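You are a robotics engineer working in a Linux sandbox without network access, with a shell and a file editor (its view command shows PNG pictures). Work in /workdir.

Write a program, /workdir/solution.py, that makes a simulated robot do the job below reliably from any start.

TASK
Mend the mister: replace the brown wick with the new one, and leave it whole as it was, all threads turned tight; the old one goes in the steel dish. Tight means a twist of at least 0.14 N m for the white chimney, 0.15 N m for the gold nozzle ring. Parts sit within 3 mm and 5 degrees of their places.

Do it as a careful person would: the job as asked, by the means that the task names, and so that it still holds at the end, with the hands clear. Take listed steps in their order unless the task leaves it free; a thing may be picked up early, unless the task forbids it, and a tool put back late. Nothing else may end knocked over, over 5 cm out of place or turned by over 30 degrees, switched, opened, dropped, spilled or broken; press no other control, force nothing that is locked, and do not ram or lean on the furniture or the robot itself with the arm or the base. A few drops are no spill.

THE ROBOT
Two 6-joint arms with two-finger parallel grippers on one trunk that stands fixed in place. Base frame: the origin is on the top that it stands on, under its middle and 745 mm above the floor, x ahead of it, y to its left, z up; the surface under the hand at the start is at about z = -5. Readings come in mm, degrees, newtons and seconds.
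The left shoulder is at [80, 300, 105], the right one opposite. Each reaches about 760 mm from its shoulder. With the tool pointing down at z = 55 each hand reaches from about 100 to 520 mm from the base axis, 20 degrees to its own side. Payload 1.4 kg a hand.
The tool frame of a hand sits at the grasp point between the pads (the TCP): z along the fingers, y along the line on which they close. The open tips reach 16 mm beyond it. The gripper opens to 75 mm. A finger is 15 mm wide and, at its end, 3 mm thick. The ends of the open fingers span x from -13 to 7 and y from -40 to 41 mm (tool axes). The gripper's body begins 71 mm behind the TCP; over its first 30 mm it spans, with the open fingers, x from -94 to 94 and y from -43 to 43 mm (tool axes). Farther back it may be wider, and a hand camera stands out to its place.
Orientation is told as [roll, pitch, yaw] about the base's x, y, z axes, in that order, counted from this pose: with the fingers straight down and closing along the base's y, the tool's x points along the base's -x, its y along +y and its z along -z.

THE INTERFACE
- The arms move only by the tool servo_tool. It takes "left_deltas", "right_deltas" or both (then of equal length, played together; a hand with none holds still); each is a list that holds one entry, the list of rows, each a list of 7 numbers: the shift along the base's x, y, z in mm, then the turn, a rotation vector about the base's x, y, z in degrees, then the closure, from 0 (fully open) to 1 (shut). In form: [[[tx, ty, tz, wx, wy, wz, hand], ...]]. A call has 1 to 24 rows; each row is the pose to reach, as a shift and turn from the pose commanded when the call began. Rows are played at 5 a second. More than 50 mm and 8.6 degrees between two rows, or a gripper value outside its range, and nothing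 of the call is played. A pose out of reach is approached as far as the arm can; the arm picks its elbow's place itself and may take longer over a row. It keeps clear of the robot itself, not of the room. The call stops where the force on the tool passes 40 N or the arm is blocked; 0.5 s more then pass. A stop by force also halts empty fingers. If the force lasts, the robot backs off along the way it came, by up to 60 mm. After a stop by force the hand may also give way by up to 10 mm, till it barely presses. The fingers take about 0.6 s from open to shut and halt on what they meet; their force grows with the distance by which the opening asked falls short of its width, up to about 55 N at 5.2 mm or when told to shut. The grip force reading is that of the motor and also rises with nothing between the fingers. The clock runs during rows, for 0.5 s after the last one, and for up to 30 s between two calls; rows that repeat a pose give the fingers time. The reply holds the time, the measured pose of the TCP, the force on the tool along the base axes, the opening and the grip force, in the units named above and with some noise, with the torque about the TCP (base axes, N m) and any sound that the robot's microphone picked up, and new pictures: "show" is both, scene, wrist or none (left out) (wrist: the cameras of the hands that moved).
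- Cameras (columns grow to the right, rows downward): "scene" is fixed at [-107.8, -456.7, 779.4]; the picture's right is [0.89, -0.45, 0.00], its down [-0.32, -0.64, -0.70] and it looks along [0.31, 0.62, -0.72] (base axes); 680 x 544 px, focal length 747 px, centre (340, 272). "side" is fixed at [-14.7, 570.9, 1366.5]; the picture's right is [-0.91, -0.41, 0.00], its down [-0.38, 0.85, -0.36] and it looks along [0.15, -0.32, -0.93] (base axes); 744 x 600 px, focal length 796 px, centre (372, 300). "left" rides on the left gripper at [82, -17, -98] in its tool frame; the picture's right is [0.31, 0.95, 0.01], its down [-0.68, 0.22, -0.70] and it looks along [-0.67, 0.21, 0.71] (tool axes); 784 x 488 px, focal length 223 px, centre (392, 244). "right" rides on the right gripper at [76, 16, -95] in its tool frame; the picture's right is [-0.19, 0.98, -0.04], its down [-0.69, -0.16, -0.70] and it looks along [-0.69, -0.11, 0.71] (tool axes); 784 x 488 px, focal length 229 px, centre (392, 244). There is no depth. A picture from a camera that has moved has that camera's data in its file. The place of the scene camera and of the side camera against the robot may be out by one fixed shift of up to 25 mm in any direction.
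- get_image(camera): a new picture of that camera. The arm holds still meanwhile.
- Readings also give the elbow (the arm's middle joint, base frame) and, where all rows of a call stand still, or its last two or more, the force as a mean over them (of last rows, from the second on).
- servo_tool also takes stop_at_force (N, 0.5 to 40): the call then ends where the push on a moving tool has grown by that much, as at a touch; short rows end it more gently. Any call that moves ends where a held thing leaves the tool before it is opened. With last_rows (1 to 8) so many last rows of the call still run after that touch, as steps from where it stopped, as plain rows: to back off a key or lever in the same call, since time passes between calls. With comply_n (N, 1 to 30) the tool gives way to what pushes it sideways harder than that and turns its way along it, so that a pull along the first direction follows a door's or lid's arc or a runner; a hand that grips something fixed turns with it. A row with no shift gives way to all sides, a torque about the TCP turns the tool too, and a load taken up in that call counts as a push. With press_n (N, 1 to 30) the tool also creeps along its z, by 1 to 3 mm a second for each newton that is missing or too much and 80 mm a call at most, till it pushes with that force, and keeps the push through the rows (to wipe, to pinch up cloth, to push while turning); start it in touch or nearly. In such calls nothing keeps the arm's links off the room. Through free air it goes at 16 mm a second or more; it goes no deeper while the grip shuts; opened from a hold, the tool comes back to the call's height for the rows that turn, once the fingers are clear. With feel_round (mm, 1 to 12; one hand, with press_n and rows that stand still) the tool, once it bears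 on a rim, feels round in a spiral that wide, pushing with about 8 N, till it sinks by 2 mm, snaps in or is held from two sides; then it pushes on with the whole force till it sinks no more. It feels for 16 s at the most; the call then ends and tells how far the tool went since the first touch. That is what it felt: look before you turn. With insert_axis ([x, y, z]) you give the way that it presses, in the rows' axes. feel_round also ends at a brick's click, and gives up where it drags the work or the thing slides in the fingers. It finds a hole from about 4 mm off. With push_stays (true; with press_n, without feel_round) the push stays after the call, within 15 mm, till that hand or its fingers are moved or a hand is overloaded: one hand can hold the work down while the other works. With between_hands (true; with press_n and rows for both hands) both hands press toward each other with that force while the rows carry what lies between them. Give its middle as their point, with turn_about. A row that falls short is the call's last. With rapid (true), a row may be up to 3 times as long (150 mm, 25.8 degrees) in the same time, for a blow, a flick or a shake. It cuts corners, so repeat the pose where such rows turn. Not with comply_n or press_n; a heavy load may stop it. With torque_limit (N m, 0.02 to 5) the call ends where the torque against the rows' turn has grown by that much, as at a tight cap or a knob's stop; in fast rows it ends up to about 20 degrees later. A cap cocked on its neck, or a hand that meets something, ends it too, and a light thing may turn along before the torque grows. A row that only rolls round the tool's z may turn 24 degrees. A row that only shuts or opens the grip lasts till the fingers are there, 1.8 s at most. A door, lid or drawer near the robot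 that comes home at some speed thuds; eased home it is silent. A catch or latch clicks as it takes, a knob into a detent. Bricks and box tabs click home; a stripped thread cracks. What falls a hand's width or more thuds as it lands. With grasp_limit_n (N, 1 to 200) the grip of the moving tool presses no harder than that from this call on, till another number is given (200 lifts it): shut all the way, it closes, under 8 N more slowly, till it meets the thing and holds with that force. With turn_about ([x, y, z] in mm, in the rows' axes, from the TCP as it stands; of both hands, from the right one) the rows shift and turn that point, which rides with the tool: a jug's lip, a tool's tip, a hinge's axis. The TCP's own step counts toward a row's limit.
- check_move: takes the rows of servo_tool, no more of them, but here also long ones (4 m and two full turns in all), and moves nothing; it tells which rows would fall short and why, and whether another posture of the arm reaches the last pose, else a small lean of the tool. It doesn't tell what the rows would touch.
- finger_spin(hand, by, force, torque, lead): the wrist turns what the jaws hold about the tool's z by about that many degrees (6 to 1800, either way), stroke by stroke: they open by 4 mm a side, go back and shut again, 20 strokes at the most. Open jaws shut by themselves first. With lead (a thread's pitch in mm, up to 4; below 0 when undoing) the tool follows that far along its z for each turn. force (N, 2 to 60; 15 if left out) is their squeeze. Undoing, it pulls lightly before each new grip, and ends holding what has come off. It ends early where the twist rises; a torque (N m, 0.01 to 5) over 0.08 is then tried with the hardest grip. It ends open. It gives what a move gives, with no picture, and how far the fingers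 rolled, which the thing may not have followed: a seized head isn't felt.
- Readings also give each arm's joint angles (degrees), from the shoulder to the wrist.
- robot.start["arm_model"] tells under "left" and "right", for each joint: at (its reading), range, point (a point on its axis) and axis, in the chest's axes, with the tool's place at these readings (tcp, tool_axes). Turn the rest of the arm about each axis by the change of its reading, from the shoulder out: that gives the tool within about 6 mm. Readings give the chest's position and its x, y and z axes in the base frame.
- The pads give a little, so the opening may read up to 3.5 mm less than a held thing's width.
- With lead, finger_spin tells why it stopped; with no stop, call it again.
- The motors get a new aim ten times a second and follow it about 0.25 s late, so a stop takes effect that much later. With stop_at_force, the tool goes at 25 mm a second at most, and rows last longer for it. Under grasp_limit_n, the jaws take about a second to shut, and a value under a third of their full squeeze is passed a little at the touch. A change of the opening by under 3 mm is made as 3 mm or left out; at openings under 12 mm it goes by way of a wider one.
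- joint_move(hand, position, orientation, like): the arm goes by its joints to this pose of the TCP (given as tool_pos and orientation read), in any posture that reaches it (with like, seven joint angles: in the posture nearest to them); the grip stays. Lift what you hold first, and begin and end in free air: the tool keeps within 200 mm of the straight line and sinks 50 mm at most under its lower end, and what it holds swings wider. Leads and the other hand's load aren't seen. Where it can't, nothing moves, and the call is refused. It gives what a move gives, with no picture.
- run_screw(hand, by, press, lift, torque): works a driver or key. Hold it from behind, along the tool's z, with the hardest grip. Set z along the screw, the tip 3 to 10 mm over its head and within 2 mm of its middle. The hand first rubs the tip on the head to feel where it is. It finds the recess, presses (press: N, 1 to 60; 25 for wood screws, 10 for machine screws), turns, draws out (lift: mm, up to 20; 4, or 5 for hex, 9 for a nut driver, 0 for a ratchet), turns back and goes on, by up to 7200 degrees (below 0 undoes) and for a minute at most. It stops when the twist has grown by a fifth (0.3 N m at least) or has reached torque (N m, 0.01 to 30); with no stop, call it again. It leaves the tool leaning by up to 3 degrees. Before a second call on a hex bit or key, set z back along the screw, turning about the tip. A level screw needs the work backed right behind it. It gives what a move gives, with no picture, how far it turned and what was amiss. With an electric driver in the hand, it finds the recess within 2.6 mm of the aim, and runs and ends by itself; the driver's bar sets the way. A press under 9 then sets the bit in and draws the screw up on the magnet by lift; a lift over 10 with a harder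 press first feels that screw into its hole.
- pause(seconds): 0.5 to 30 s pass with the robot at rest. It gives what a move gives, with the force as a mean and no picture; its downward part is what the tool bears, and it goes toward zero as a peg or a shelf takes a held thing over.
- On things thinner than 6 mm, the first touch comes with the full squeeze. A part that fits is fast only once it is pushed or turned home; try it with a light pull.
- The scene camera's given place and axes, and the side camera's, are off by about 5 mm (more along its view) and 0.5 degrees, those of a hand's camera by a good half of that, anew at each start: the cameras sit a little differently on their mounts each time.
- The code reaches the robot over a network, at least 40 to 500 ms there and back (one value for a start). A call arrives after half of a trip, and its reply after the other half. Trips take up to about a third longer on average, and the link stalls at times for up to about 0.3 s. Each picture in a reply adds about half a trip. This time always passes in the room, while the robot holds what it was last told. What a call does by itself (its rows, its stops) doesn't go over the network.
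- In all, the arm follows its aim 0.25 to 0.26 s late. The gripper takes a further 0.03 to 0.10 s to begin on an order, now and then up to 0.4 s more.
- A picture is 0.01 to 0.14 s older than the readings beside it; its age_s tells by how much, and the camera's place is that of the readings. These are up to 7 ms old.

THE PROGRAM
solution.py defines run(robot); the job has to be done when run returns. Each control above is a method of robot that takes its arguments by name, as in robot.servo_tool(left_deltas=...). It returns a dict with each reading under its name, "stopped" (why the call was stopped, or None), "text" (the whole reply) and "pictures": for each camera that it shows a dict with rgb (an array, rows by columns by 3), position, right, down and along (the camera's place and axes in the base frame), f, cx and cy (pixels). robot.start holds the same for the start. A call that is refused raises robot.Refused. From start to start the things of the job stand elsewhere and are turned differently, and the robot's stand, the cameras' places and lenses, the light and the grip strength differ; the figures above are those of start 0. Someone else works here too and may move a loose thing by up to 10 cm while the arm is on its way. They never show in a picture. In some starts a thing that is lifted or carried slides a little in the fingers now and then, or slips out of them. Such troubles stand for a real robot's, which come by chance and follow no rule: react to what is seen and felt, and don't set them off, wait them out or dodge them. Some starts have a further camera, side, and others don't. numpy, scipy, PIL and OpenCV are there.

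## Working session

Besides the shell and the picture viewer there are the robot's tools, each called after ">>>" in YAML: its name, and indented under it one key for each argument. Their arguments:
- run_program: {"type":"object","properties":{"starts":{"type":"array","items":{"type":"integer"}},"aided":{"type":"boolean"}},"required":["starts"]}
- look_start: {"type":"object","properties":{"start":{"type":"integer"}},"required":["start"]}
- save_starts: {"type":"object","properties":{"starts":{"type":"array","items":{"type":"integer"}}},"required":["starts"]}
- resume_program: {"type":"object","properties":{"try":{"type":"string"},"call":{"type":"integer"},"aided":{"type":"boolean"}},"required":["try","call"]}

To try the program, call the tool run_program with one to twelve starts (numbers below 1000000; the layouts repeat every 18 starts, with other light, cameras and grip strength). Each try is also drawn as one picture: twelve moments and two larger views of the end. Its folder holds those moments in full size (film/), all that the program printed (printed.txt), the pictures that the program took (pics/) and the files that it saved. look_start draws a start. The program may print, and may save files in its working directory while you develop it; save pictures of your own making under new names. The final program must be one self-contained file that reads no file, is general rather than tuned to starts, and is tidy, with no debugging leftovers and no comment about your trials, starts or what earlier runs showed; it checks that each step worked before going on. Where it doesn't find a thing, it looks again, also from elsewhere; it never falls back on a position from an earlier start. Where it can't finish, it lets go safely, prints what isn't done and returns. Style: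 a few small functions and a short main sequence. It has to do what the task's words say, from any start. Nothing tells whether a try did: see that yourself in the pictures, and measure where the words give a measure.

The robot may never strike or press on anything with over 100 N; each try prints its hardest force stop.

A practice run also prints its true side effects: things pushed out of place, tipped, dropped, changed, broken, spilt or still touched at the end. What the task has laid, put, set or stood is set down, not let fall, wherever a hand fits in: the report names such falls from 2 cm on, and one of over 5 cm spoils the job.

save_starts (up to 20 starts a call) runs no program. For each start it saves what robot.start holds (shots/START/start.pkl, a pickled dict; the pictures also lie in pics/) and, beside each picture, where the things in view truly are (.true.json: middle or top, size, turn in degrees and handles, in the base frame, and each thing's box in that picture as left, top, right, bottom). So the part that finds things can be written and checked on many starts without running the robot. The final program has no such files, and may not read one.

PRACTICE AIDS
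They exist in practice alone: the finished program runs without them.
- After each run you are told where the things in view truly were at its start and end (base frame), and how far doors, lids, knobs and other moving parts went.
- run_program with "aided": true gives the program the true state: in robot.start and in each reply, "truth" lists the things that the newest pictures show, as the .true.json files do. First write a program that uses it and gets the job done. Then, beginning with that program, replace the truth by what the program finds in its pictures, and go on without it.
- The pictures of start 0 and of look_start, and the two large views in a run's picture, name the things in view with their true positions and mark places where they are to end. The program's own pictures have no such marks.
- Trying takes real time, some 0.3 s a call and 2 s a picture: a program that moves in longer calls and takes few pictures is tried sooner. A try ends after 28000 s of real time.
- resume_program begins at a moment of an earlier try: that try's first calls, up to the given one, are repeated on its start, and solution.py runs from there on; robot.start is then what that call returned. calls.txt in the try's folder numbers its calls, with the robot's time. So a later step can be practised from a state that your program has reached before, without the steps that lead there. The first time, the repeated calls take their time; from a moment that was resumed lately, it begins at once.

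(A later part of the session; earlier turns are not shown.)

```bash
cd /workdir && cat exp/dbg.py build.py sm.sh dv.py ed.py
```

```text
import pickle, time, traceback, os, zlib
np.set_printoptions(precision=1, suppress=True, linewidth=200)
LOG = []; TRUE = {}; OUT = []; STATE = {}
def say(*a): OUT.append('%4d %5.0f ' % (len(LOG) - 1, STATE.get('clock', 0)) + ' '.join(str(x) for x in a))
class Logged:
    def __init__(s, r): s.r = r; s.start = r.start; s.Refused = r.Refused; s.keep('start', {}, r.start)
    def keep(s, n, k, r):
        LOG.append((n, k, {a: b for a, b in r.items() if a != 'arm_model' or n == 'start'}))
        STATE['clock'] = r.get('clock', STATE.get('clock', 0))
        for t in r.get('truth', []) or []: TRUE[t['name']] = dict(t, i=len(LOG) - 1)
        odd = [l for l in r.get('text', '').split('\n') if l.strip() and not l.startswith(('left_', 'right_', 'chest', 'clock', 'left joints', 'right joints'))]
        if r.get('stopped') or any(w in ' '.join(odd) for w in ('sound', 'heard', 'thud', 'crack', 'click', 'short')): say('      !', r.get('stopped'), '|', ' '.join(odd)[:230] if not r.get('stopped') or 'sound' in ' '.join(odd) else '')
    def __getattr__(s, n):
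        def f(**k):
            r = getattr(s.r, n)(**k); s.keep(n, k, r); return r
        return f
NAMES = {'mister': 'mister tank', 'stand': 'new wick', 'old wick': 'brown wick', 'mist head': 'black mist head', 'chimney': 'white chimney', 'cover': 'wooden cover', 'nozzle ring': 'gold nozzle ring'}
def tr(name):
    t = TRUE.get(NAMES.get(name, name))
    return '' if not t else 'T%s t%s y%s%s' % (np.array(t['centre']), t.get('tilt'), t['yaw'], '' if t['i'] == len(LOG) - 1 else ' old')
def wrap(name, after=None, before=None, owner=None):
    g = globals(); f = getattr(owner, name) if owner else g[name]
    def w(*a, **k):
        if before: say(name, before(*a, **k))
        r = f(*a, **k)
        if after: say('  ', name, after(r, *a, **k))
        return r
    setattr(owner, name, w) if owner else g.__setitem__(name, w)
FITS = []
_locate = locate
def locate(view, guess, *a, **k):
    r = _locate(view, guess, *a, **k); STATE['share'] = r[0]; STATE.setdefault('shares', []).append(round(float(r[0]), 2))
    FITS.append((view.i, view.eye, view.axes, view.hidden.copy() if not FITS or FITS[-1][0] != view.i else None, guess, a, k, r)); return r
_vi = View.__init__
def vi(s, p): _vi(s, p); s.i = len(LOG) - 1
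View.__init__ = vi
def ft(h): return 'F%s Tz%.2f w%.1f' % (h.read('ft_force'), h.read('ft_torque')[2], h.width)
def mid(b, name): return replace(b, shapes=b.shapes[:1] if name == 'mister' else b.shapes[-1:]).middle
def tip(h): return h.p + h.turn @ TIP
wrap('fit_thing', lambda r, v, h, n, radius=0, **k: '%s r%d %.2f moved %s at %s %s' % (n, radius, STATE['share'], r if r is None else round(r, 1), mid(h.room.things[n], n), tr(n)))
wrap('fit_held', lambda r, h, v: '%s %s tool %s ax %s world %s %s' % (h.held.shapes[0].name, STATE['shares'][-2:], h.held.middle, np.degrees(h.held.axis[:2]), h.load.middle, tr(h.held.shapes[0].name)))
wrap('fit_offsets', lambda r, h, looks, *a: '%d %.2f off %s at %s s %.3f misfit %.1f %s s %.3f' % (len(looks), STATE['share'], r[0], mid(r[1], 'mister'), r[1].scale, r[2], tr('mister'), TRUE.get('mister tank', {'size': [0]})['size'][0] / 105))
wrap('find_leaflet', lambda r, *a: '%.2f %s %d %s' % (r[0], r[1], r[2], tr('mister leaflet')))
_fd = find_dish
def find_dish(*a): r = _fd(*a); STATE['dish'] = r; return r
wrap('meet_dish', lambda r, h, p, v=None: '%s at %s: %.2f %s %s %s %s' % (r, p, STATE['dish'][0], STATE['dish'][1].centre, STATE['dish'][1].yaw, np.array(STATE['dish'][1].size), tr('steel dish')))
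wrap('meet_stand', None, lambda h, p: p)
wrap('meet_mister', None, lambda h, v, p: p)
def freeze(x):
    if isinstance(x, Shape): return ('@S', x.name)
    if isinstance(x, (Body, Dish, Area, Room, Arm, Hand)): return ('@O', type(x).__name__, {k: freeze(v) for k, v in vars(x).items() if k not in ('robot', 'other', 'reply') and not (k == 'room')})
    if isinstance(x, (list, tuple)): return type(x)(freeze(y) for y in x)
    if isinstance(x, dict): return {a: freeze(b) for a, b in x.items()}
    return x
def thaw(x):
    if isinstance(x, tuple) and x and isinstance(x[0], str) and x[0] == '@S': return {s.name: s for s in STACK + (STAND, WICK)}[x[1]]
    if isinstance(x, tuple) and x and isinstance(x[0], str) and x[0] == '@O':
        o = object.__new__(globals()[x[1]]); o.__dict__.update(thaw(x[2])); return o
    if isinstance(x, (list, tuple)): return type(x)(thaw(y) for y in x)
    if isinstance(x, dict): return {a: thaw(b) for a, b in x.items()}
    return x
SNAPS = {}
def snap(step):
    def f(h, s=None):
        SNAPS[len(LOG) - 1] = (step, s and s.name, freeze([h.room, h, h.other]), LOG[-1][2] if 'clock' in LOG[-1][2] and 'left_width' in LOG[-1][2] else h.reply)
        return (s.name if s else '') + ' =========='
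    return f
for n in ('take_off', 'discard_wick', 'put_back'): wrap(n, None, snap(n))
wrap('sits', lambda r, v, t, *sl: '%s %s %s off %s lean %.1f' % (t.shapes[-1].name, r, STATE['shares'][-2:], FITS[-1][7][1].middle - FITS[-1][4].middle, angle(FITS[-1][7][1].axis, UP)))
wrap('pull_off', lambda r, h, n: '%s %s' % (r, '%.2f dz %.1f' % (STATE['share'], FITS[-1][7][1].origin[2] - FITS[-1][4].origin[2] + 4) if n == 'mister' and GRIPS[h.held.shapes[0]].press else ''))
wrap('find_dropped', None, lambda h: 'SLIP %s at %s' % (h.held.shapes[0].name, h.load.middle))
def pose(b): return '%s t%.0f w%.0f' % (b.middle.round(), angle(b.axis, UP), bearing(b.axis))
wrap('loose_fits', lambda r, v, room, s, p, n: 'n%d at %s %s | %s' % (n, p.round(), '; '.join('%.2f %s' % (a, pose(b)) for a, b in sorted(r, key=lambda f: -f[0])[:2]), tr(s.name)) if r or n > 3 else 'spin ')
wrap('meet_part', lambda r, h, s, p: '%s %s %s' % (r, pose(h.room.things[s.name]) if r else '', tr(s.name)))
wrap('screw_down', lambda r, h: r)
wrap('set_down', None, lambda h: '')
wrap('find_again', None, lambda h, n: n)
wrap('call_in', None, lambda h: h.side)
wrap('lay_handy', None, lambda h: '')
wrap('wick_in_dish', lambda r, h: '%s %s %s' % (r, [(round(float(a), 2), round(float(h.room.dish.beyond(b)))) for a, b in STATE['warm'] if h.room.dish.beyond(b) < 10], tr('brown wick')))
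_ws = warm_spots
def warm_spots(*a): STATE['warm'] = _ws(*a); return STATE['warm']
wrap('give_up', None, lambda h: 'FAILED ' + traceback.format_exc()[-700:])
wrap('reach_for', lambda r, h, n, *a: 'q %s tilt %.0f gap %.0f' % (h.q.round(), angle(r.axis, -UP), h.clearance(h.q[None], [n], True)[0]))
wrap('clasp', lambda r, h, n, held: '%s %s miss %s' % (r, ft(h), h.in_tool(h.room.things[n]).at(GRIPS[held.shapes[0]].tips) - TIP))
wrap('spin', lambda r, h, by, *a, **k: '%d %s %s tip %s' % (by, k.get('press_n', ''), ft(h), tip(h)) if k else '')
_lower = lower
def lower(h, p, turn, *b):
    steps = []; play = h.play
    def pl(*a, **k):
        r = play(*a, **k); steps.append('%.1f(%.1f)%+.0f' % (h.p[2] - p[2], length((h.p - p)[:2]), h.read('ft_force')[2])); return r
    h.play = pl
    try: return _lower(h, p, turn, *b)
    finally: del h.play; say('   lower', ' '.join(steps))
_fl, _hr, SEARCHES = find_loose, hide_robot, []
def find_loose(h, shape, place):
    r = h.room; STATE['search'] = d = dict(i=len(LOG) - 1, shape=shape.name, place=place, things={k: ('B', [s.name for s in b.shapes], b.origin, b.axis, b.scale) for k, b in r.things.items()}, table=r.table, leaflet=r.leaflet, dish=vars(r.dish), top=r.top.extent, air=r.air.extent, views=[], side=h.side, offset=h.offset)
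    try: _fl(h, shape, place)
    finally: del STATE['search']; d['truth'] = TRUE.get(NAMES.get(shape.name, shape.name)); pickle.dump(d, open('search_%03d.pkl' % d['i'], 'wb'))
def hide_robot(v, h, *a):
    _hr(v, h, *a)
    if 'search' in STATE:
        c = dict(LOG[-1][2]['pictures'][h.side]); c['png'] = cv2.imencode('.png', np.asarray(c.pop('rgb'), np.uint8))[1]
        STATE['search']['views'].append((len(LOG) - 1, c, v.eye, v.axes, cv2.imencode('.png', v.hidden)[1]))
    return v
_run = run
def run(robot):
    t0 = time.process_time()
    try: _run(Logged(robot)); say('END')
    except Exception: say('EXC', traceback.format_exc()[-900:])
    finally:
        open('dbg.txt', 'w').write('\n'.join(l for l in OUT if not l.endswith('spin ')) + '\n')
        for i, (n, k, r) in enumerate(LOG):
            for c in r.get('pictures', {}).values(): c['png'] = cv2.imencode('.png', np.asarray(c.pop('rgb'), np.uint8))[1]
        def plain(x):
            if isinstance(x, Body): return ('B', [s.name for s in x.shapes], x.origin, x.axis, x.scale)
            if isinstance(x, (list, tuple)): return [plain(y) for y in x]
            if isinstance(x, dict): return {a: plain(b) for a, b in x.items()}
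            if isinstance(x, np.ndarray) and x.dtype == np.uint8: return cv2.imencode('.png', x)[1]
            return x
        pickle.dump((LOG, plain(FITS)), open('log.pkl', 'wb')); pickle.dump({k: v[:3] for k, v in SNAPS.items()}, open('snaps.pkl', 'wb'))
        print([l.split('SLIP')[1][:12] for l in OUT if 'SLIP' in l], OUT[-1][-200:], 'cpu %.0f' % (time.process_time() - t0), 'pics', sum(n == 'get_image' for n, _, _ in LOG))
import glob,sys
src=''.join(open(f).read() for f in sorted(glob.glob('/workdir/src/*.py'))).rstrip()+'\n'
open('/workdir/sol.py','w').write(src)
if len(sys.argv)>1:
    extra=''.join('\n\n'+open(f).read() for f in sys.argv[1:] if f!='final')
    open('/workdir/solution.py','w').write(src+extra)
#!/bin/bash
# short summary of mishaps in runs
for d in runs/$1*; do echo "== $d"; grep -h "SLIP\|meet_part\|lay_handy\|clasp False\|screw_down False\|call_in\|Failed\|NoWay\|Error\|END\|sits.*False" $d/dbg.txt | cut -c1-${2:-150} | sed 's/  */ /g' | head -${3:-30}; done
"""Load a debug run: LOG, FITS; helpers to rebuild views and draw fits."""
from viz import *
from sol import *
import sys
SH={s.name:s for s in STACK+(STAND,WICK)}
def unplain(x):
    if isinstance(x,(list,tuple)) and len(x)==5 and isinstance(x[0],str) and x[0]=='B': return Body(tuple(SH[n] for n in x[1]),*x[2:])
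    if isinstance(x,(list,tuple)): return [unplain(y) for y in x]
    if isinstance(x,dict): return {a:unplain(b) for a,b in x.items()}
    return x
class Run:
    def __init__(s,run):
        import glob
        s.dir=run if '/' in run else glob.glob(f'/workdir/runs/{run}*')[0];s.LOG,F=pickle.load(open(s.dir+'/log.pkl','rb'));s.FITS=unplain(F)
    def pic(s,i,cam=None):
        P=s.LOG[i][2]['pictures'];c=dict(P[cam] if cam else list(P.values())[0]);c['rgb']=cv2.imdecode(c['png'],1);return c
    def view(s,i):
        F=[f for f in s.FITS if f[0]==i];v=View(s.pic(i))
        if F: v.eye,v.axes=F[0][1],F[0][2];v.hidden=cv2.imdecode(F[0][3],0)
        return v
    def truth(s,i): return {t['name']:t for t in s.LOG[i][2].get('truth',[])}
    def last(s,i,name): return next(t for j in [*range(i,len(s.LOG)),*range(i,-1,-1)] for t in s.LOG[j][2].get('truth',[]) if t['name']==name)
    def drawn(s,i,size=150,gain=1.5,last=2):
        c=s.pic(i);F=[f for f in s.FITS if f[0]==i]
        if not F: return Image.fromarray(c['rgb']).resize((2*size,int(2*size*.62)))
        v=s.view(i);B={tuple(x.name for x in f[7][1].shapes):f[7][1] for f in F};B=list(B.values())
        uv=np.vstack([v.project(v.outline(b,[o for o in B if o is not b],5)[0]) for b in B]);uv=uv[v.read(v.hidden,uv)[1]]
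        if len(uv)<3: return Image.fromarray(c['rgb']).resize((2*size,int(2*size*.62)))
        c0=(uv.min(0)+uv.max(0))/2;R=max(np.ptp(uv,axis=0).max()/2+8,45);return crop(c,(*(c0-R),*(c0+R)),size/R,[uv],gain)
if __name__=='__main__':
    r=Run(sys.argv[1]);full='f' in sys.argv[2:];I=[int(a) for a in sys.argv[2:] if a!='f']
    montage([Image.fromarray(np.clip(r.pic(i)['rgb']*1.4,0,255).astype(np.uint8)) if full else r.drawn(i) for i in I],'m1.png',min(len(I),2 if full else 5),0.75 if full and len(I)>1 else 1,I)
def sub(f,a,b,n=1):
    import glob
    f=glob.glob(f'/workdir/src/{f}*')[0] if len(f)==1 else f
    s=open(f).read(); assert s.count(a)>=1,(f,a); open(f,'w').write(s.replace(a,b,n))
def between(f,a,b,new):
    import glob
    f=glob.glob(f'/workdir/src/{f}*')[0] if len(f)==1 else f
    s=open(f).read(); i=s.index(a); j=s.index(b,i+1) if b else len(s); open(f,'w').write(s[:i]+new+s[j:])
```

```bash
cd /workdir && ls runs | tail -20; for s in 51 60; do echo == $s; awk '/put_back new wick/{f=1} f' runs/022_start$s/dbg.txt | cut -c1-230 | head -42; done
```

```text
020_start2
020_start5
021_start30
021_start31
021_start33
021_start34
021_start36
021_start42
022_start39
022_start40
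022_start44
022_start48
022_start49
022_start50
022_start51
022_start52
022_start53
022_start54
022_start60
022_start62
== 51
 283   712 put_back new wick ==========
 286   720    fit_thing stand r0 0.93 moved 3.8 at [132.7 -91.8  46.7] T[127. -95.  34.] t0 y147.0
 288   724    reach_for q [ 78.  10. 104.  36.  84. -10.] tilt 30 gap 54
 289   724    fit_thing stand r0 0.86 moved 2.7 at [134.1 -91.7  44.3] T[127. -95.  34.] t0 y147.0
 291   730    clasp True F[-1.   0.6 -0.1] Tz0.02 w9.0 miss [ 5.1  0.1 -1.8]
 292   732    pull_off True 
 294   736    fit_held new wick [0.74, 0.86] tool [12.  -0.4 32.8] ax [-25.5  -0.6] world [161.4  72.8 110.8] T[152.  70. 102.] t2 y-173.0
 294   736    fit_thing mister r0 0.85 moved 1.4 at [159.6  77.8  28.3] T[150.  79.  22.] t0 y-57.0
 298   742    fit_held new wick [0.88, 0.9] tool [12.1 -0.5 32.9] ax [-25.4  -0.2] world [159.5  77.4 102.6] T[152.  75.  94.] t3 y-173.0
 298   742    fit_thing mister r0 0.79 moved 2.2 at [157.6  77.2  27.7] T[150.  79.  22.] t0 y-57.0
 311   764       ! stopped in row 5 (left hand): the force on the tool changed by as much as was asked; the commanded pose now lies on the row's line, as far along as the tool got | 
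 312   766       ! stopped in row 3 (left hand): the force on the tool changed by as much as was asked; the commanded pose now lies on the row's line, as far along as the tool got | 
 313   768       ! stopped in row 3 (left hand): the force on the tool changed by as much as was asked; the commanded pose now lies on the row's line, as far along as the tool got | 
 313   768    lower 52.9(0.4)+0 51.2(0.7)+3 48.8(1.1)+1 46.8(1.1)+2 43.6(1.0)+1 40.9(1.1)+2 35.0(0.9)+2 23.9(1.7)+3 15.5(1.9)-1 14.9(2.2)-1 13.6(2.0)-1
 314   771 find_again mister
 316   777    fit_thing mister r20 0.82 moved 2.5 at [156.5  79.3  28.3] T[150.  79.  22.] t0 y-57.0
 318   781    fit_held new wick [0.99, 0.97] tool [12.1 -0.6 33. ] ax [-25.2  -0.3] world [155.3  79.2 108.5] T[145.  75. 100.] t3 y146.0
 318   781    fit_thing mister r0 0.83 moved 2.7 at [158.4  77.7  27.5] T[150.  79.  22.] t0 y-57.0
 320   784    fit_held new wick [0.95, 0.95] tool [12.2 -0.7 33.1] ax [-25.3  -0.4] world [158.2  77.6 101.3] T[148.  74.  93.] t3 y147.0
 320   784    fit_thing mister r0 0.85 moved 0.4 at [158.3  78.   27.6] T[150.  79.  22.] t0 y-57.0
 329   799       ! stopped in row 4 (left hand): the force on the tool changed by as much as was asked; the commanded pose now lies on the row's line, as far along as the tool got | 
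 330   801       ! stopped in row 3 (left hand): the force on the tool changed by as much as was asked; the commanded pose now lies on the row's line, as far along as the tool got | 
 331   803       ! stopped in row 4 (left hand): the force on the tool changed by as much as was asked; the commanded pose now lies on the row's line, as far along as the tool got | 
 331   803    lower 51.9(0.5)+2 49.8(0.8)+2 47.6(1.2)+1 45.2(1.3)+0 42.3(1.1)+2 36.8(1.1)+2 26.2(1.1)+2 24.5(1.4)-0 24.1(1.2)+4 21.7(1.6)-3
 332   806 find_again mister
 334   810    fit_thing mister r20 0.80 moved 4.8 at [155.1  81.5  26.8] T[149.  79.  22.] t0 y-57.0
 336   816    fit_held new wick [0.93, 0.91] tool [11.8 -0.6 33.1] ax [-24.9  -0.5] world [154.   83.2 108.2] T[145.  79. 100.] t3 y147.0
 336   816    fit_thing mister r0 0.82 moved 3.3 at [156.5  78.8  27.9] T[149.  79.  22.] t0 y-57.0
 338   819    fit_held new wick [0.97, 0.99] tool [12.2 -0.7 33.3] ax [-25.   -0.4] world [156.5  79.1 101.2] T[147.  76.  93.] t4 y147.0
 338   819    fit_thing mister r0 0.80 moved 1.6 at [157.6  77.7  27.4] T[149.  79.  22.] t0 y-57.0
 351   840       ! stopped in row 5 (left hand): the force on the tool changed by as much as was asked; the commanded pose now lies on the row's line, as far along as the tool got | 
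 352   842       ! stopped in row 3 (left hand): the force on the tool changed by as much as was asked; the commanded pose now lies on the row's line, as far along as the tool got | 
 353   844       ! stopped in row 3 (left hand): the force on the tool changed by as much as was asked; the commanded pose now lies on the row's line, as far along as the tool got | 
 353   844    lower 53.2(0.8)+2 52.0(0.2)+4 49.2(1.8)+3 45.2(1.5)+0 42.6(1.3)+3 36.6(1.6)+2 27.1(1.1)+2 22.0(2.0)-5 21.5(2.5)+1 21.2(2.4)+1
 354   847 find_again mister
 356   850    fit_thing mister r20 0.82 moved 1.9 at [157.4  79.3  26.6] T[148.  80.  22.] t0 y-55.0
 358   854    fit_held new wick [0.9, 0.88] tool [11.7 -0.7 33.5] ax [-24.6  -0.6] world [158.7  80.  108.1] T[150.  77. 100.] t4 y148.0
 358   854    fit_thing mister r0 0.85 moved 2.9 at [155.2  78.   28.1] T[148.  80.  22.] t0 y-55.0
 360   857    fit_held new wick [0.95, 0.94] tool [12.  -0.6 33.6] ax [-24.7  -0.5] world [155.6  78.3 101.6] T[146.  75.  94.] t3 y147.0
 360   857    fit_thing mister r0 0.85 moved 0.7 at [155.8  78.4  27.7] T[148.  80.  22.] t0 y-55.0
 375   881       ! stopped in row 4 (left hand): the force on the tool changed by as much as was asked; the commanded pose now lies on the row's line, as far along as the tool got | 
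 376   883       ! stopped in row 4 (left hand): the force on the tool changed by as much as was asked; the commanded pose now lies on the row's line, as far along as the tool got | 
== 60
 290   689 put_back new wick ==========
 291   693 call_in right
 295   702    fit_offsets 1 0.80 off [-0.2  0.1 -0.1  0.1  0.6  0.1] at [155.8  41.1  26.5] s 1.070 misfit 0.0 T[154.  44.  27.] t0 y-125.0 s 1.076
 297   708    fit_offsets 2 0.69 off [-0.1  1.2 -1.3 -0.3  0.4  1.3] at [159.9  48.1  27.1] s 1.068 misfit 0.5 T[154.  44.  27.] t0 y-125.0 s 1.076
 299   715    fit_offsets 3 0.82 off [-0.1  0.2  0.3 -1.   0.2  1. ] at [158.   45.3  27.5] s 1.066 misfit 0.9 T[154.  44.  27.] t0 y-125.0 s 1.076
 302   725    fit_offsets 4 0.74 off [-0.2 -0.   1.6 -1.7  0.4  2.3] at [157.1  43.9  23.1] s 1.061 misfit 1.4 T[154.  44.  27.] t0 y-125.0 s 1.076
 304   729    fit_offsets 5 0.74 off [-0.2  0.1  1.6 -1.8  0.4  2.1] at [157.4  44.   23. ] s 1.060 misfit 1.8 T[154.  44.  27.] t0 y-125.0 s 1.076
 306   734    fit_offsets 6 0.73 off [-0.2  0.4  0.8 -1.3  0.4  1.8] at [158.2  44.7  24.2] s 1.062 misfit 3.0 T[154.  44.  27.] t0 y-125.0 s 1.076
 309   739    fit_thing stand r0 0.97 moved 1.3 at [  42.4 -113.5   42.3] T[  36. -112.   39.] t0 y-177.0
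 312   744    reach_for q [ 83. -30. 137.  55.  65. -52.] tilt 30 gap 50
 313   744    fit_thing stand r0 0.92 moved 1.7 at [  41.9 -114.3   40.8] T[  36. -112.   39.] t0 y-177.0
 317   752    clasp True F[0.8 0.6 1.3] Tz0.01 w9.2 miss [ 5.5  0.3 -0.1]
 318   755    pull_off True 
 320   759    fit_held new wick [0.7, 0.69] tool [15.1  0.  32.5] ax [-29.2   0.2] world [159.9  43.6 112.4] T[154.  47. 109.] t1 y125.0
 320   759    fit_thing mister r0 0.80 moved 3.7 at [161.5  45.6  26.5] T[154.  44.  27.] t0 y-125.0
 325   766    fit_held new wick [0.79, 0.8] tool [14.9  0.  32. ] ax [-29.4  -0.1] world [161.3  45.6 103. ] T[157.  49.  99.] t1 y124.0
 325   766    fit_thing mister r0 0.80 moved 2.0 at [159.5  45.8  26.7] T[154.  44.  27.] t0 y-125.0
 337   783    lower 55.3(1.1)+6 54.7(1.9)+9 54.7(1.8)+12 54.3(2.4)+11 54.1(3.8)+12 54.8(4.1)+4
 338   784 find_again mister
 340   787    fit_thing mister r20 0.68 moved 2.9 at [161.5  47.5  25.6] T[154.  44.  27.] t0 y-125.0
 342   790    fit_held new wick [0.74, 0.78] tool [17.6  0.1 32.8] ax [-30.3   0.1] world [158.8  41.6 105.2] T[154.  44. 104.] t5 y124.0
 342   790    fit_thing mister r0 0.77 moved 2.1 at [160.1  46.1  26.3] T[154.  44.  27.] t0 y-125.0
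 345   793    fit_held new wick [0.81, 0.75] tool [17.7  0.1 32.8] ax [-30.3   0.1] world [159.8  46.2 102.6] T[155.  48. 101.] t3 y125.0
 345   793    fit_thing mister r0 0.80 moved 0.4 at [160.   46.2  26.7] T[154.  44.  27.] t0 y-125.0
 358   813       ! stopped in row 5 (right hand): the force on the tool changed by as much as was asked; the commanded pose now lies on the row's line, as far along as the tool got | 
 359   814       ! stopped in row 3 (right hand): the force on the tool changed by as much as was asked; the commanded pose now lies on the row's line, as far along as the tool got | 
 360   816       ! stopped in row 4 (right hand): the force on the tool changed by as much as was asked; the commanded pose now lies on the row's line, as far along as the tool got | 
 360   816    lower 55.0(1.3)+0 53.3(0.6)+0 51.2(0.3)+1 49.0(0.8)+3 44.2(0.9)+0 39.4(1.4)+1 29.8(1.7)+2 22.8(2.4)-1 21.7(2.8)+0 20.7(2.8)-3
 361   819 find_again mister
 363   822    fit_thing mister r20 0.75 moved 1.9 at [161.   46.6  25.1] T[154.  44.  27.] t0 y-125.0
 365   825    fit_held new wick [0.79, 0.77] tool [17.6  0.  32.9] ax [-30.1   0.2] world [160.   45.6 107.3] T[155.  48. 106.] t3 y125.0
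 365   825    fit_thing mister r0 0.79 moved 1.5 at [160.2  46.   26.2] T[154.  44.  27.] t0 y-125.0
 369   830    fit_held new wick [0.79, 0.84] tool [17.6  0.  32.4] ax [-30.7   0.2] world [160.5  46.2 102.5] T[155.  49. 101.] t4 y125.0
 369   830    fit_thing mister r0 0.83 moved 0.4 at [160.6  46.   26.3] T[154.  44.  27.] t0 y-125.0
 380   846       ! stopped in row 5 (right hand): the force on the tool changed by as much as was asked; the commanded pose now lies on the row's line, as far along as the tool got | 
 381   848       ! stopped in row 4 (right hand): the force on the tool changed by as much as was asked; the commanded pose now lies on the row's line, as far along as the tool got | 
 382   850       ! stopped in row 4 (right hand): the force on the tool changed by as much as was asked; the commanded pose now lies on the row's line, as far along as the tool got | 
 382   850    lower 55.5(1.4)+1 53.2(1.1)+0 51.5(1.0)+2 48.1(1.4)+0 44.7(1.5)+1 40.4(1.8)+1 30.9(1.5)+2 23.6(2.4)-2 22.4(2.6)-0 19.3(3.0)-0
 383   853 find_again mister
 385   856    fit_thing mister r20 0.73 moved 1.4 at [160.2  45.   27.1] T[155.  45.  27.] t0 y-125.0
 387   859    fit_held new wick [0.9, 0.92] tool [17.9 -0.1 31.8] ax [-30.6   0.2] world [161.4  45.1 111.9] T[157.  48. 110.] t2 y114.0
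 387   859    fit_thing mister r0 0.78 moved 1.4 at [160.2  46.1  26.2] T[155.  45.  27.] t0 y-125.0
```

```bash
cd /workdir && cat t4.py; python3 t4.py 022_start51 300 314 | cut -c1-220; python3 t4.py 022_start60 350 361 | cut -c1-220; for d in runs/019* runs/022* ; do echo -n "$d: "; awk '/put_back new wick/{f=1} /put_back mist head/{f=0} f' $d/dbg.txt 2>/dev/null | grep " lower " | head -1 | cut -c12-260; echo; done | grep -v '^$'
```

```text
from dv import *
np.set_printoptions(precision=1,suppress=True,linewidth=200)
r=Run(sys.argv[1])
for i in range(int(sys.argv[2]),int(sys.argv[3])+1):
    n,k,a=r.LOG[i]
    if n!='servo_tool': print(i,n);continue
    s='left' if 'left_deltas' in k else 'right';rows=np.array(k[s+'_deltas'][0])
    print(i,len(rows),rows[-1],{x:y for x,y in k.items() if 'deltas' not in x},np.array(a[s+'_tool_pos']),np.array(a[s+'_orientation']),np.delete(a[s+'_joint angles'],2),'F',np.array(a[s+'_ft_force']),a[s+'_ft_torque'][2],a[s+'_width'],(a['stopped'] or '')[:60])
300 2 [ 1.2 -1.  -0.6  0.3  0.1  0.2  1. ] {} [148.7  86.9 124.6] [ -2.2 -23.4 -45.6] [ 68.4 -21.2 122.3  56.4  96.8  21.1] F [ 0.4  0.6 -1.1] 0.0 8.6 
301 2 [-0.3 -0.3  1.1 -0.2 -0.1 -0.1  1. ] {} [147.8  86.1 126.2] [ -2.5 -23.8 -45.5] [ 68.6 -21.6 122.2  56.3  96.8  21.2] F [ 0.8 -0.6  1.1] -0.04 8.6 
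302 2 [ 0.5  1.9 -1.2  0.1  0.   0.3  1. ] {} [148.7  87.2 125.3] [ -2.4 -23.7 -45.2] [ 68.3 -21.5 122.4  56.3  96.8  21.2] F [-1.3  0.7 -1.5] -0.04 8.6 
303 2 [ 0.1 -0.6 -1.9 -0.4 -0.3  0.2  1. ] {'stop_at_force': 12} [148.1  87.2 123.5] [ -2.6 -24.  -45.2] [ 68.4 -22.  123.2  55.6  96.8  21.3] F [-0.2 -1.4  0.2] -0.01 8.6 
304 2 [ 0.6  0.2 -2.5  0.3 -0.1 -0.   1. ] {'stop_at_force': 12} [148.6  88.1 121.8] [ -2.3 -23.9 -45.2] [ 68.4 -21.9 123.5  55.5  97.   21.3] F [-0.8  0.4  2.6] -0.03 8.6 
305 2 [-1.6 -1.2 -2.  -0.3  0.4 -0.4  1. ] {'stop_at_force': 12} [147.7  88.3 119.5] [ -2.2 -23.7 -45.5] [ 68.6 -22.  124.   55.2  97.1  21.3] F [0.8 0.4 1.3] 0.01 8.6 
306 2 [ 0.5 -1.  -1.6 -0.5  0.1  0.5  1. ] {'stop_at_force': 12} [148.3  88.6 117.4] [ -2.3 -23.8 -45.2] [ 68.5 -22.1 124.6  54.6  97.1  21.3] F [ 1.  -1.6  1.6] -0.05 8.6 
307 2 [ 0.  -1.1 -2.6 -0.  -0.  -0.3  1. ] {'stop_at_force': 12} [148.   88.4 114.3] [ -2.2 -23.7 -45.2] [ 68.6 -22.  125.1  54.   97.1  21.5] F [0.  1.6 1.4] 0.02 8.6 
308 3 [ 0.5 -0.1 -3.2 -0.2 -0.2 -0.6  1. ] {'stop_at_force': 12} [148.2  88.6 111.6] [ -2.3 -23.6 -45.3] [ 68.4 -21.9 125.8  53.4  97.   21.3] F [-0.7 -0.1  2.3] 0.02 8.6 
309 4 [ 0.4 -1.1 -5.7 -0.5 -0.1  0.7  1. ] {'stop_at_force': 12} [147.7  88.3 105.6] [ -2.5 -23.8 -45.2] [ 68.5 -22.1 127.3  51.9  96.8  21.4] F [1.  2.4 1.9] 0.0 8.6 
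310 5 [  1.5   0.3 -10.8   0.3  -0.4  -0.2   1. ] {'stop_at_force': 12} [148.6  89.3  94.6] [ -2.7 -23.6 -44.7] [ 68.  -22.  129.6  49.5  96.6  21.4] F [-1.   0.   2.6] 0.04 8.6 
311 5 [ -0.6  -0.5 -11.1   0.1  -0.4  -0.6   1. ] {'stop_at_force': 12} [147.2  89.5  86.1] [ -2.2 -24.  -45.6] [ 68.7 -22.3 131.8  47.4  97.1  21.2] F [-0.4  1.8 -0.6] -0.01 8.6 stopped in row 5 (left hand): the force o
312 5 [  0.6  -3.5 -10.3  -0.7   0.5   0.6   1. ] {'stop_at_force': 12} [147.8  90.   85.5] [ -2.3 -24.  -45.3] [ 68.4 -22.2 132.   47.2  97.   21.3] F [-1.6  2.  -0.8] 0.02 8.6 stopped in row 3 (left hand): the force on
313 5 [ -0.   -4.  -10.2  -0.6   0.4   0.4   1. ] {'stop_at_force': 12} [147.3  89.7  84.2] [ -2.3 -24.  -45.4] [ 68.7 -22.2 132.2  47.   97.1  21.3] F [-1.1  2.3 -1.4] 0.01 8.6 stopped in row 3 (left hand): the force on
314 12 [-0.2 -1.3 52.5  0.3  0.6  0.1  1. ] {} [148.2  88.3 136.7] [ -2.3 -23.8 -45.4] [ 68.4 -21.7 119.9  58.9  96.9  21.1] F [ 0.7  0.4 -2.1] -0.01 8.6 
350 2 [ 0.2 -0.7  1.   0.2 -0.  -0.1  1. ] {} [157.   46.1 138.3] [ -0.9 -31.2  83. ] [ 73.5   0.2 104.1  44.7  86.   -8.2] F [ 0.1  0.4 -2.4] 0.03 9.2 
351 2 [-1.2 -0.4 -1.7  1.   0.7 -0.8  1. ] {'stop_at_force': 12} [155.8  43.8 136.8] [ -0.8 -32.   82.8] [ 73.5  -1.  105.9  43.4  85.9  -7.9] F [1.4 1.5 0.4] -0.02 9.2 
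352 2 [ 2.  -0.1 -3.2 -0.4 -0.2 -0.6  1. ] {'stop_at_force': 12} [156.6  44.1 135.1] [ -0.6 -31.9  82.2] [ 73.4  -0.8 106.1  43.1  86.   -7.5] F [0.5 0.9 0.4] 0.02 9.2 
353 2 [ 0.1  0.4 -2.5 -0.1 -0.3  0.7  1. ] {'stop_at_force': 12} [156.8  44.5 133. ] [ -0.7 -32.   82.1] [ 73.4  -0.8 106.6  42.5  86.   -7.4] F [-0.4 -0.2  1.1] 0.0 9.2 
354 2 [-0.8  0.4 -2.9 -0.   0.3  0.4  1. ] {'stop_at_force': 12} [156.9  44.  130.8] [ -0.6 -31.7  82.2] [ 73.4  -0.6 106.7  42.5  86.   -7.5] F [-0.2 -0.2  3.4] -0.02 9.2 
355 2 [-0.1  0.9 -2.   0.2 -0.1  0.1  1. ] {'stop_at_force': 12} [156.2  44.3 126. ] [ -0.6 -31.5  82.3] [ 73.4  -0.4 107.6  41.6  86.   -7.6] F [0.5 1.6 0.4] -0.04 9.2 
356 3 [ 0.5  0.3 -5.3  0.3 -0.1 -0.   1. ] {'stop_at_force': 12} [157.5  43.8 121.2] [ -0.6 -31.5  82.2] [ 73.2  -0.3 108.5  40.6  85.9  -7.7] F [ 0.  -0.3  1.2] -0.02 9.2 
357 5 [ -0.7   1.4 -10.3   0.2   0.2  -0.5   1. ] {'stop_at_force': 12} [155.9  43.8 111.6] [ -0.6 -31.3  82.4] [ 73.5  -0.1 110.4  38.6  86.   -7.6] F [-0.5 -1.5  2.1] -0.01 9.2 
358 5 [  0.7   1.7 -10.9   0.5   0.1  -0.3   1. ] {'stop_at_force': 12} [156.4  43.  104.5] [ -0.7 -31.7  82.2] [ 73.4  -0.3 112.5  36.4  86.1  -7.5] F [-1.5 -2.  -0.7] 0.0 9.2 stopped in row 5 (right hand): the force on
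359 5 [  0.8   4.1 -10.4   0.5  -0.1   0.7   1. ] {'stop_at_force': 12} [156.6  42.6 103.4] [ -0.6 -31.6  82.2] [ 73.3  -0.3 112.6  36.3  85.9  -7.6] F [-1.5 -3.6  0. ] 0.01 9.2 stopped in row 3 (right hand): the force o
360 5 [  0.3   4.6 -10.4   0.6  -0.1   0.3   1. ] {'stop_at_force': 12} [156.4  42.6 102.4] [ -0.7 -31.7  82.4] [ 73.3  -0.3 112.9  36.   85.9  -7.8] F [ 0.  -3.6 -2.8] -0.01 9.2 stopped in row 4 (right hand): the force 
361 11 [-1.3  0.6 46.7 -0.2  0.6 -0.4  1. ] {} [156.   44.6 148.7] [ -0.3 -31.5  82.1] [ 73.4  -0.4 102.4  46.8  85.8  -7.4] F [ 0.1 -1.  -2.4] 0.02 9.2 
runs/019_start19:    lower 59.0(1.4)+1 56.9(0.7)+1 55.3(0.8)+1 52.2(0.5)+0 50.1(0.3)+1 47.1(1.0)+2 41.9(0.5)+0 32.7(0.4)+1 22.6(0.7)+0 12.2(0.9)+1 4.3(1.1)+2 2.8(1.0)+2 0.6(0.6)+2 -0.8(0.6)+6 -0.5(1.2)+4
runs/019_start20:    lower 53.3(0.1)+1 51.0(0.5)+2 48.6(0.5)+1 46.0(1.2)+1 45.2(0.9)+2 42.6(0.9)+2 36.7(0.9)+2 25.8(0.9)+1 14.6(1.2)+2 3.5(1.3)+2 0.8(1.3)+8 1.6(1.4)+3
runs/019_start23:    lower 53.0(0.8)+0 50.8(1.1)+1 48.5(0.4)+1 46.1(0.6)+0 44.0(0.6)+1 40.6(1.0)+1 34.2(1.0)+2 23.8(0.8)+0 13.6(0.7)+0 4.5(1.0)+1 2.3(0.6)+2 0.1(0.9)+0 -0.6(0.8)+9 0.2(0.6)+1
runs/019_start25:    lower 53.0(0.5)+1 50.6(1.5)+1 47.7(0.9)-2 46.8(0.6)+1 43.7(1.4)+2 39.4(0.5)+2 29.8(1.1)+2 19.6(1.4)+2 8.1(1.3)+3 3.6(1.4)+2 1.5(1.6)+8 1.9(1.5)+1
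runs/019_start26: 
runs/019_start27:    lower 58.5(1.0)+1 56.3(0.8)+1 54.6(0.6)+3 52.2(1.9)+1 49.5(0.1)+2 46.0(0.9)+2 39.6(0.9)+1 29.7(0.2)+1 18.8(0.4)+1 8.7(0.2)+2 4.5(1.0)+1 2.1(0.6)+3 1.6(0.3)+9 2.0(0.4)+2
runs/019_start28:    lower 56.9(2.2)+0 55.5(1.4)-0 53.4(0.8)+2 52.1(0.9)+1 50.3(1.0)+1 47.7(0.5)+0 43.5(0.8)+2 35.4(1.4)+2 24.1(1.5)+1 13.3(1.4)+1 4.1(0.7)+1 1.8(1.3)+4 1.1(1.6)+10 1.8(1.7)+0
runs/019_start29:    lower 53.6(0.3)-0 51.1(1.1)+3 47.9(0.9)+2 45.1(1.9)+1 41.7(1.0)+2 35.3(0.8)+1 25.0(1.3)+2 14.4(1.2)+3 5.3(1.3)+3 2.7(1.5)+11 3.4(1.7)-1
runs/022_start39: 
runs/022_start40: 
runs/022_start44: 
runs/022_start48: 
runs/022_start49: 
runs/022_start50: 
runs/022_start51:    lower 52.9(0.4)+0 51.2(0.7)+3 48.8(1.1)+1 46.8(1.1)+2 43.6(1.0)+1 40.9(1.1)+2 35.0(0.9)+2 23.9(1.7)+3 15.5(1.9)-1 14.9(2.2)-1 13.6(2.0)-1
runs/022_start52: 
runs/022_start53: 
runs/022_start54: 
runs/022_start60:    lower 55.3(1.1)+6 54.7(1.9)+9 54.7(1.8)+12 54.3(2.4)+11 54.1(3.8)+12 54.8(4.1)+4
runs/022_start62: 
```

```bash
cd /workdir && python3 dv.py 022_start60 313 320 325 342 387 && for d in runs/019* runs/021* runs/022* ; do awk '/put_back new wick/{f=1} /put_back mist head/{f=0} f' $d/dbg.txt 2>/dev/null | grep -B2 " lower " | grep -v "!" | head -3 | cut -c12-170 | sed "s|^|${d:5}|"; done
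```

```text
019_start19   fit_held new wick [0.84, 0.86] tool [ 8.9  0.8 37.7] ax [-20.5  -0.1] world [299.  315.6 110.6] T[293. 315. 112.] t1 y-98.0
019_start19   fit_thing mister r0 0.74 moved 1.1 at [299.2 314.9  29.8] T[294. 314.  31.] t0 y-177.0
019_start19   lower 59.0(1.4)+1 56.9(0.7)+1 55.3(0.8)+1 52.2(0.5)+0 50.1(0.3)+1 47.1(1.0)+2 41.9(0.5)+0 32.7(0.4)+1 22.6(0.7)+0 12.2(0.9)+1 4.3(1.1)+2 2.8(1.0)+2 0.6(0.6)
019_start20   fit_held new wick [0.79, 0.78] tool [11.8  0.7 34.9] ax [-28.7  -1.4] world [333.8 156.5 103.5] T[339. 161. 101.] t1 y-176.0
019_start20   fit_thing mister r0 0.77 moved 0.2 at [334.3 157.2  29.2] T[338. 163.  28.] t0 y-129.0
019_start20   lower 53.3(0.1)+1 51.0(0.5)+2 48.6(0.5)+1 46.0(1.2)+1 45.2(0.9)+2 42.6(0.9)+2 36.7(0.9)+2 25.8(0.9)+1 14.6(1.2)+2 3.5(1.3)+2 0.8(1.3)+8 1.6(1.4)+3
019_start23   fit_held new wick [0.75, 0.77] tool [11.9  0.4 34. ] ax [-29.1  -0.3] world [384.4 237.4  98.2] T[374. 241. 106.] t0 y-174.0
019_start23   fit_thing mister r0 0.66 moved 0.5 at [384.  237.3  24.2] T[375. 241.  31.] t0 y149.0
019_start23   lower 53.0(0.8)+0 50.8(1.1)+1 48.5(0.4)+1 46.1(0.6)+0 44.0(0.6)+1 40.6(1.0)+1 34.2(1.0)+2 23.8(0.8)+0 13.6(0.7)+0 4.5(1.0)+1 2.3(0.6)+2 0.1(0.9)+0 -0.6(0.8)
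019_start25   fit_held new wick [0.98, 0.98] tool [10.5 -0.  33.2] ax [-28.7  -0.2] world [343.1 338.4 102.5] T[349. 331. 105.] t1 y-67.0
019_start25   fit_thing mister r0 0.75 moved 0.5 at [343.8 339.3  27.1] T[349. 330.  31.] t0 y176.0
019_start25   lower 53.0(0.5)+1 50.6(1.5)+1 47.7(0.9)-2 46.8(0.6)+1 43.7(1.4)+2 39.4(0.5)+2 29.8(1.1)+2 19.6(1.4)+2 8.1(1.3)+3 3.6(1.4)+2 1.5(1.6)+8 1.9(1.5)+1
019_start27   fit_held new wick [0.95, 0.92] tool [14.6 -0.1 30.2] ax [-28.5   0.7] world [200.8 170.8 109.4] T[187. 174. 106.] t2 y54.0
019_start27   fit_thing mister r0 0.70 moved 1.5 at [200.1 170.2  28.9] T[185. 173.  27.] t0 y-40.0
019_start27   lower 58.5(1.0)+1 56.3(0.8)+1 54.6(0.6)+3 52.2(1.9)+1 49.5(0.1)+2 46.0(0.9)+2 39.6(0.9)+1 29.7(0.2)+1 18.8(0.4)+1 8.7(0.2)+2 4.5(1.0)+1 2.1(0.6)+3 1.6(0.3)+
019_start28   fit_held new wick [0.91, 0.91] tool [10.7  0.2 36.5] ax [-27.4  -0.2] world [180.6 154.5 113. ] T[169. 154. 110.] t1 y-171.0
019_start28   fit_thing mister r0 0.81 moved 1.0 at [180.3 154.   33.6] T[167. 156.  32.] t0 y-57.0
019_start28   lower 56.9(2.2)+0 55.5(1.4)-0 53.4(0.8)+2 52.1(0.9)+1 50.3(1.0)+1 47.7(0.5)+0 43.5(0.8)+2 35.4(1.4)+2 24.1(1.5)+1 13.3(1.4)+1 4.1(0.7)+1 1.8(1.3)+4 1.1(1.6)
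019_start29   fit_held new wick [0.93, 0.98] tool [ 9.9 -0.1 33.9] ax [-28.4  -0.2] world [187.6 209.8 109.5] T[202. 212. 100.] t0 y25.0
019_start29   fit_thing mister r0 0.80 moved 1.1 at [188.8 209.2  34. ] T[201. 209.  27.] t0 y-135.0
019_start29   lower 53.6(0.3)-0 51.1(1.1)+3 47.9(0.9)+2 45.1(1.9)+1 41.7(1.0)+2 35.3(0.8)+1 25.0(1.3)+2 14.4(1.2)+3 5.3(1.3)+3 2.7(1.5)+11 3.4(1.7)-1
021_start31   fit_held new wick [0.99, 0.98] tool [12.5 -0.4 32.5] ax [-28.3   0.5] world [165.1  86.6 112.8] T[181.  84. 100.] t1 y-6.0
021_start31   fit_thing mister r0 0.84 moved 0.7 at [164.8  86.3  37.7] T[180.  86.  27.] t0 y-54.0
021_start31   lower 54.1(1.5)+1 53.3(1.1)+3 53.1(1.8)+6 52.9(2.1)+8 52.6(3.7)+12 53.2(3.9)+4
021_start33   fit_held new wick [0.84, 0.89] tool [14.   0.2 31.8] ax [-27.7   0.2] world [161.3  82.2 102.8] T[150.  79.  96.] t3 y-173.0
021_start33   fit_thing mister r0 0.81 moved 1.1 at [159.7  82.6  28.1] T[150.  82.  22.] t0 y-54.0
021_start33   lower 52.1(0.5)+1 49.2(0.8)+1 47.2(0.1)+2 43.9(0.4)+1 41.3(1.1)+2 35.6(0.8)+2 24.6(0.6)+2 14.5(0.4)+3 4.7(0.2)+8 2.3(0.1)+4 0.7(0.2)+10 0.6(0.6)+1
021_start34   fit_held new wick [0.74, 0.75] tool [16.1 -0.1 33.8] ax [-28.5   0.1] world [148.  146.6 108.5] T[156. 150. 102.] t0 y-6.0
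021_start34   fit_thing mister r0 0.74 moved 1.9 at [146.5 147.5  30.9] T[154. 147.  28.] t0 y-48.0
021_start34   lower 58.2(1.7)-1 56.9(0.9)+2 56.5(0.7)-0 56.3(0.4)+5 56.0(0.1)+6 56.5(0.1)+6 56.8(0.8)+2
021_start36   fit_held new wick [0.92, 0.89] tool [16.  -0.1 34. ] ax [-28.3   0. ] world [185.3  47.2  98.8] T[181.  45.  96.] t1 y121.0
021_start36   fit_thing mister r0 0.80 moved 2.3 at [183.   48.1  26.9] T[180.  47.  25.] t0 y-52.0
021_start36   lower 51.0(1.0)+1 49.5(0.4)+2 47.4(0.6)+2 45.6(0.3)+2 43.4(0.8)+1 40.9(0.6)+1 36.7(0.7)+1 26.9(0.4)+1 15.9(0.7)+1 4.9(0.9)+1 1.9(0.7)+2 0.8(0.7)+2 0.4(0.6)+
021_start42   reach_for q [ 60. -14. 130.  40.  64. -45.] tilt 55 gap 5
021_start42   fit_thing new wick r0 0.64 moved 1.8 at [142.7   8.1  58.9] T[139.  10.  56.] t110 y169.0
021_start42   lower 0.7(1.2)+1 -1.8(0.3)+1
022_start51   lower 52.9(0.4)+0 51.2(0.7)+3 48.8(1.1)+1 46.8(1.1)+2 43.6(1.0)+1 40.9(1.1)+2 35.0(0.9)+2 23.9(1.7)+3 15.5(1.9)-1 14.9(2.2)-1 13.6(2.0)-1
022_start51
022_start51   lower 51.9(0.5)+2 49.8(0.8)+2 47.6(1.2)+1 45.2(1.3)+0 42.3(1.1)+2 36.8(1.1)+2 26.2(1.1)+2 24.5(1.4)-0 24.1(1.2)+4 21.7(1.6)-3
022_start60   fit_held new wick [0.79, 0.8] tool [14.9  0.  32. ] ax [-29.4  -0.1] world [161.3  45.6 103. ] T[157.  49.  99.] t1 y124.0
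022_start60   fit_thing mister r0 0.80 moved 2.0 at [159.5  45.8  26.7] T[154.  44.  27.] t0 y-125.0
022_start60   lower 55.3(1.1)+6 54.7(1.9)+9 54.7(1.8)+12 54.3(2.4)+11 54.1(3.8)+12 54.8(4.1)+4
```

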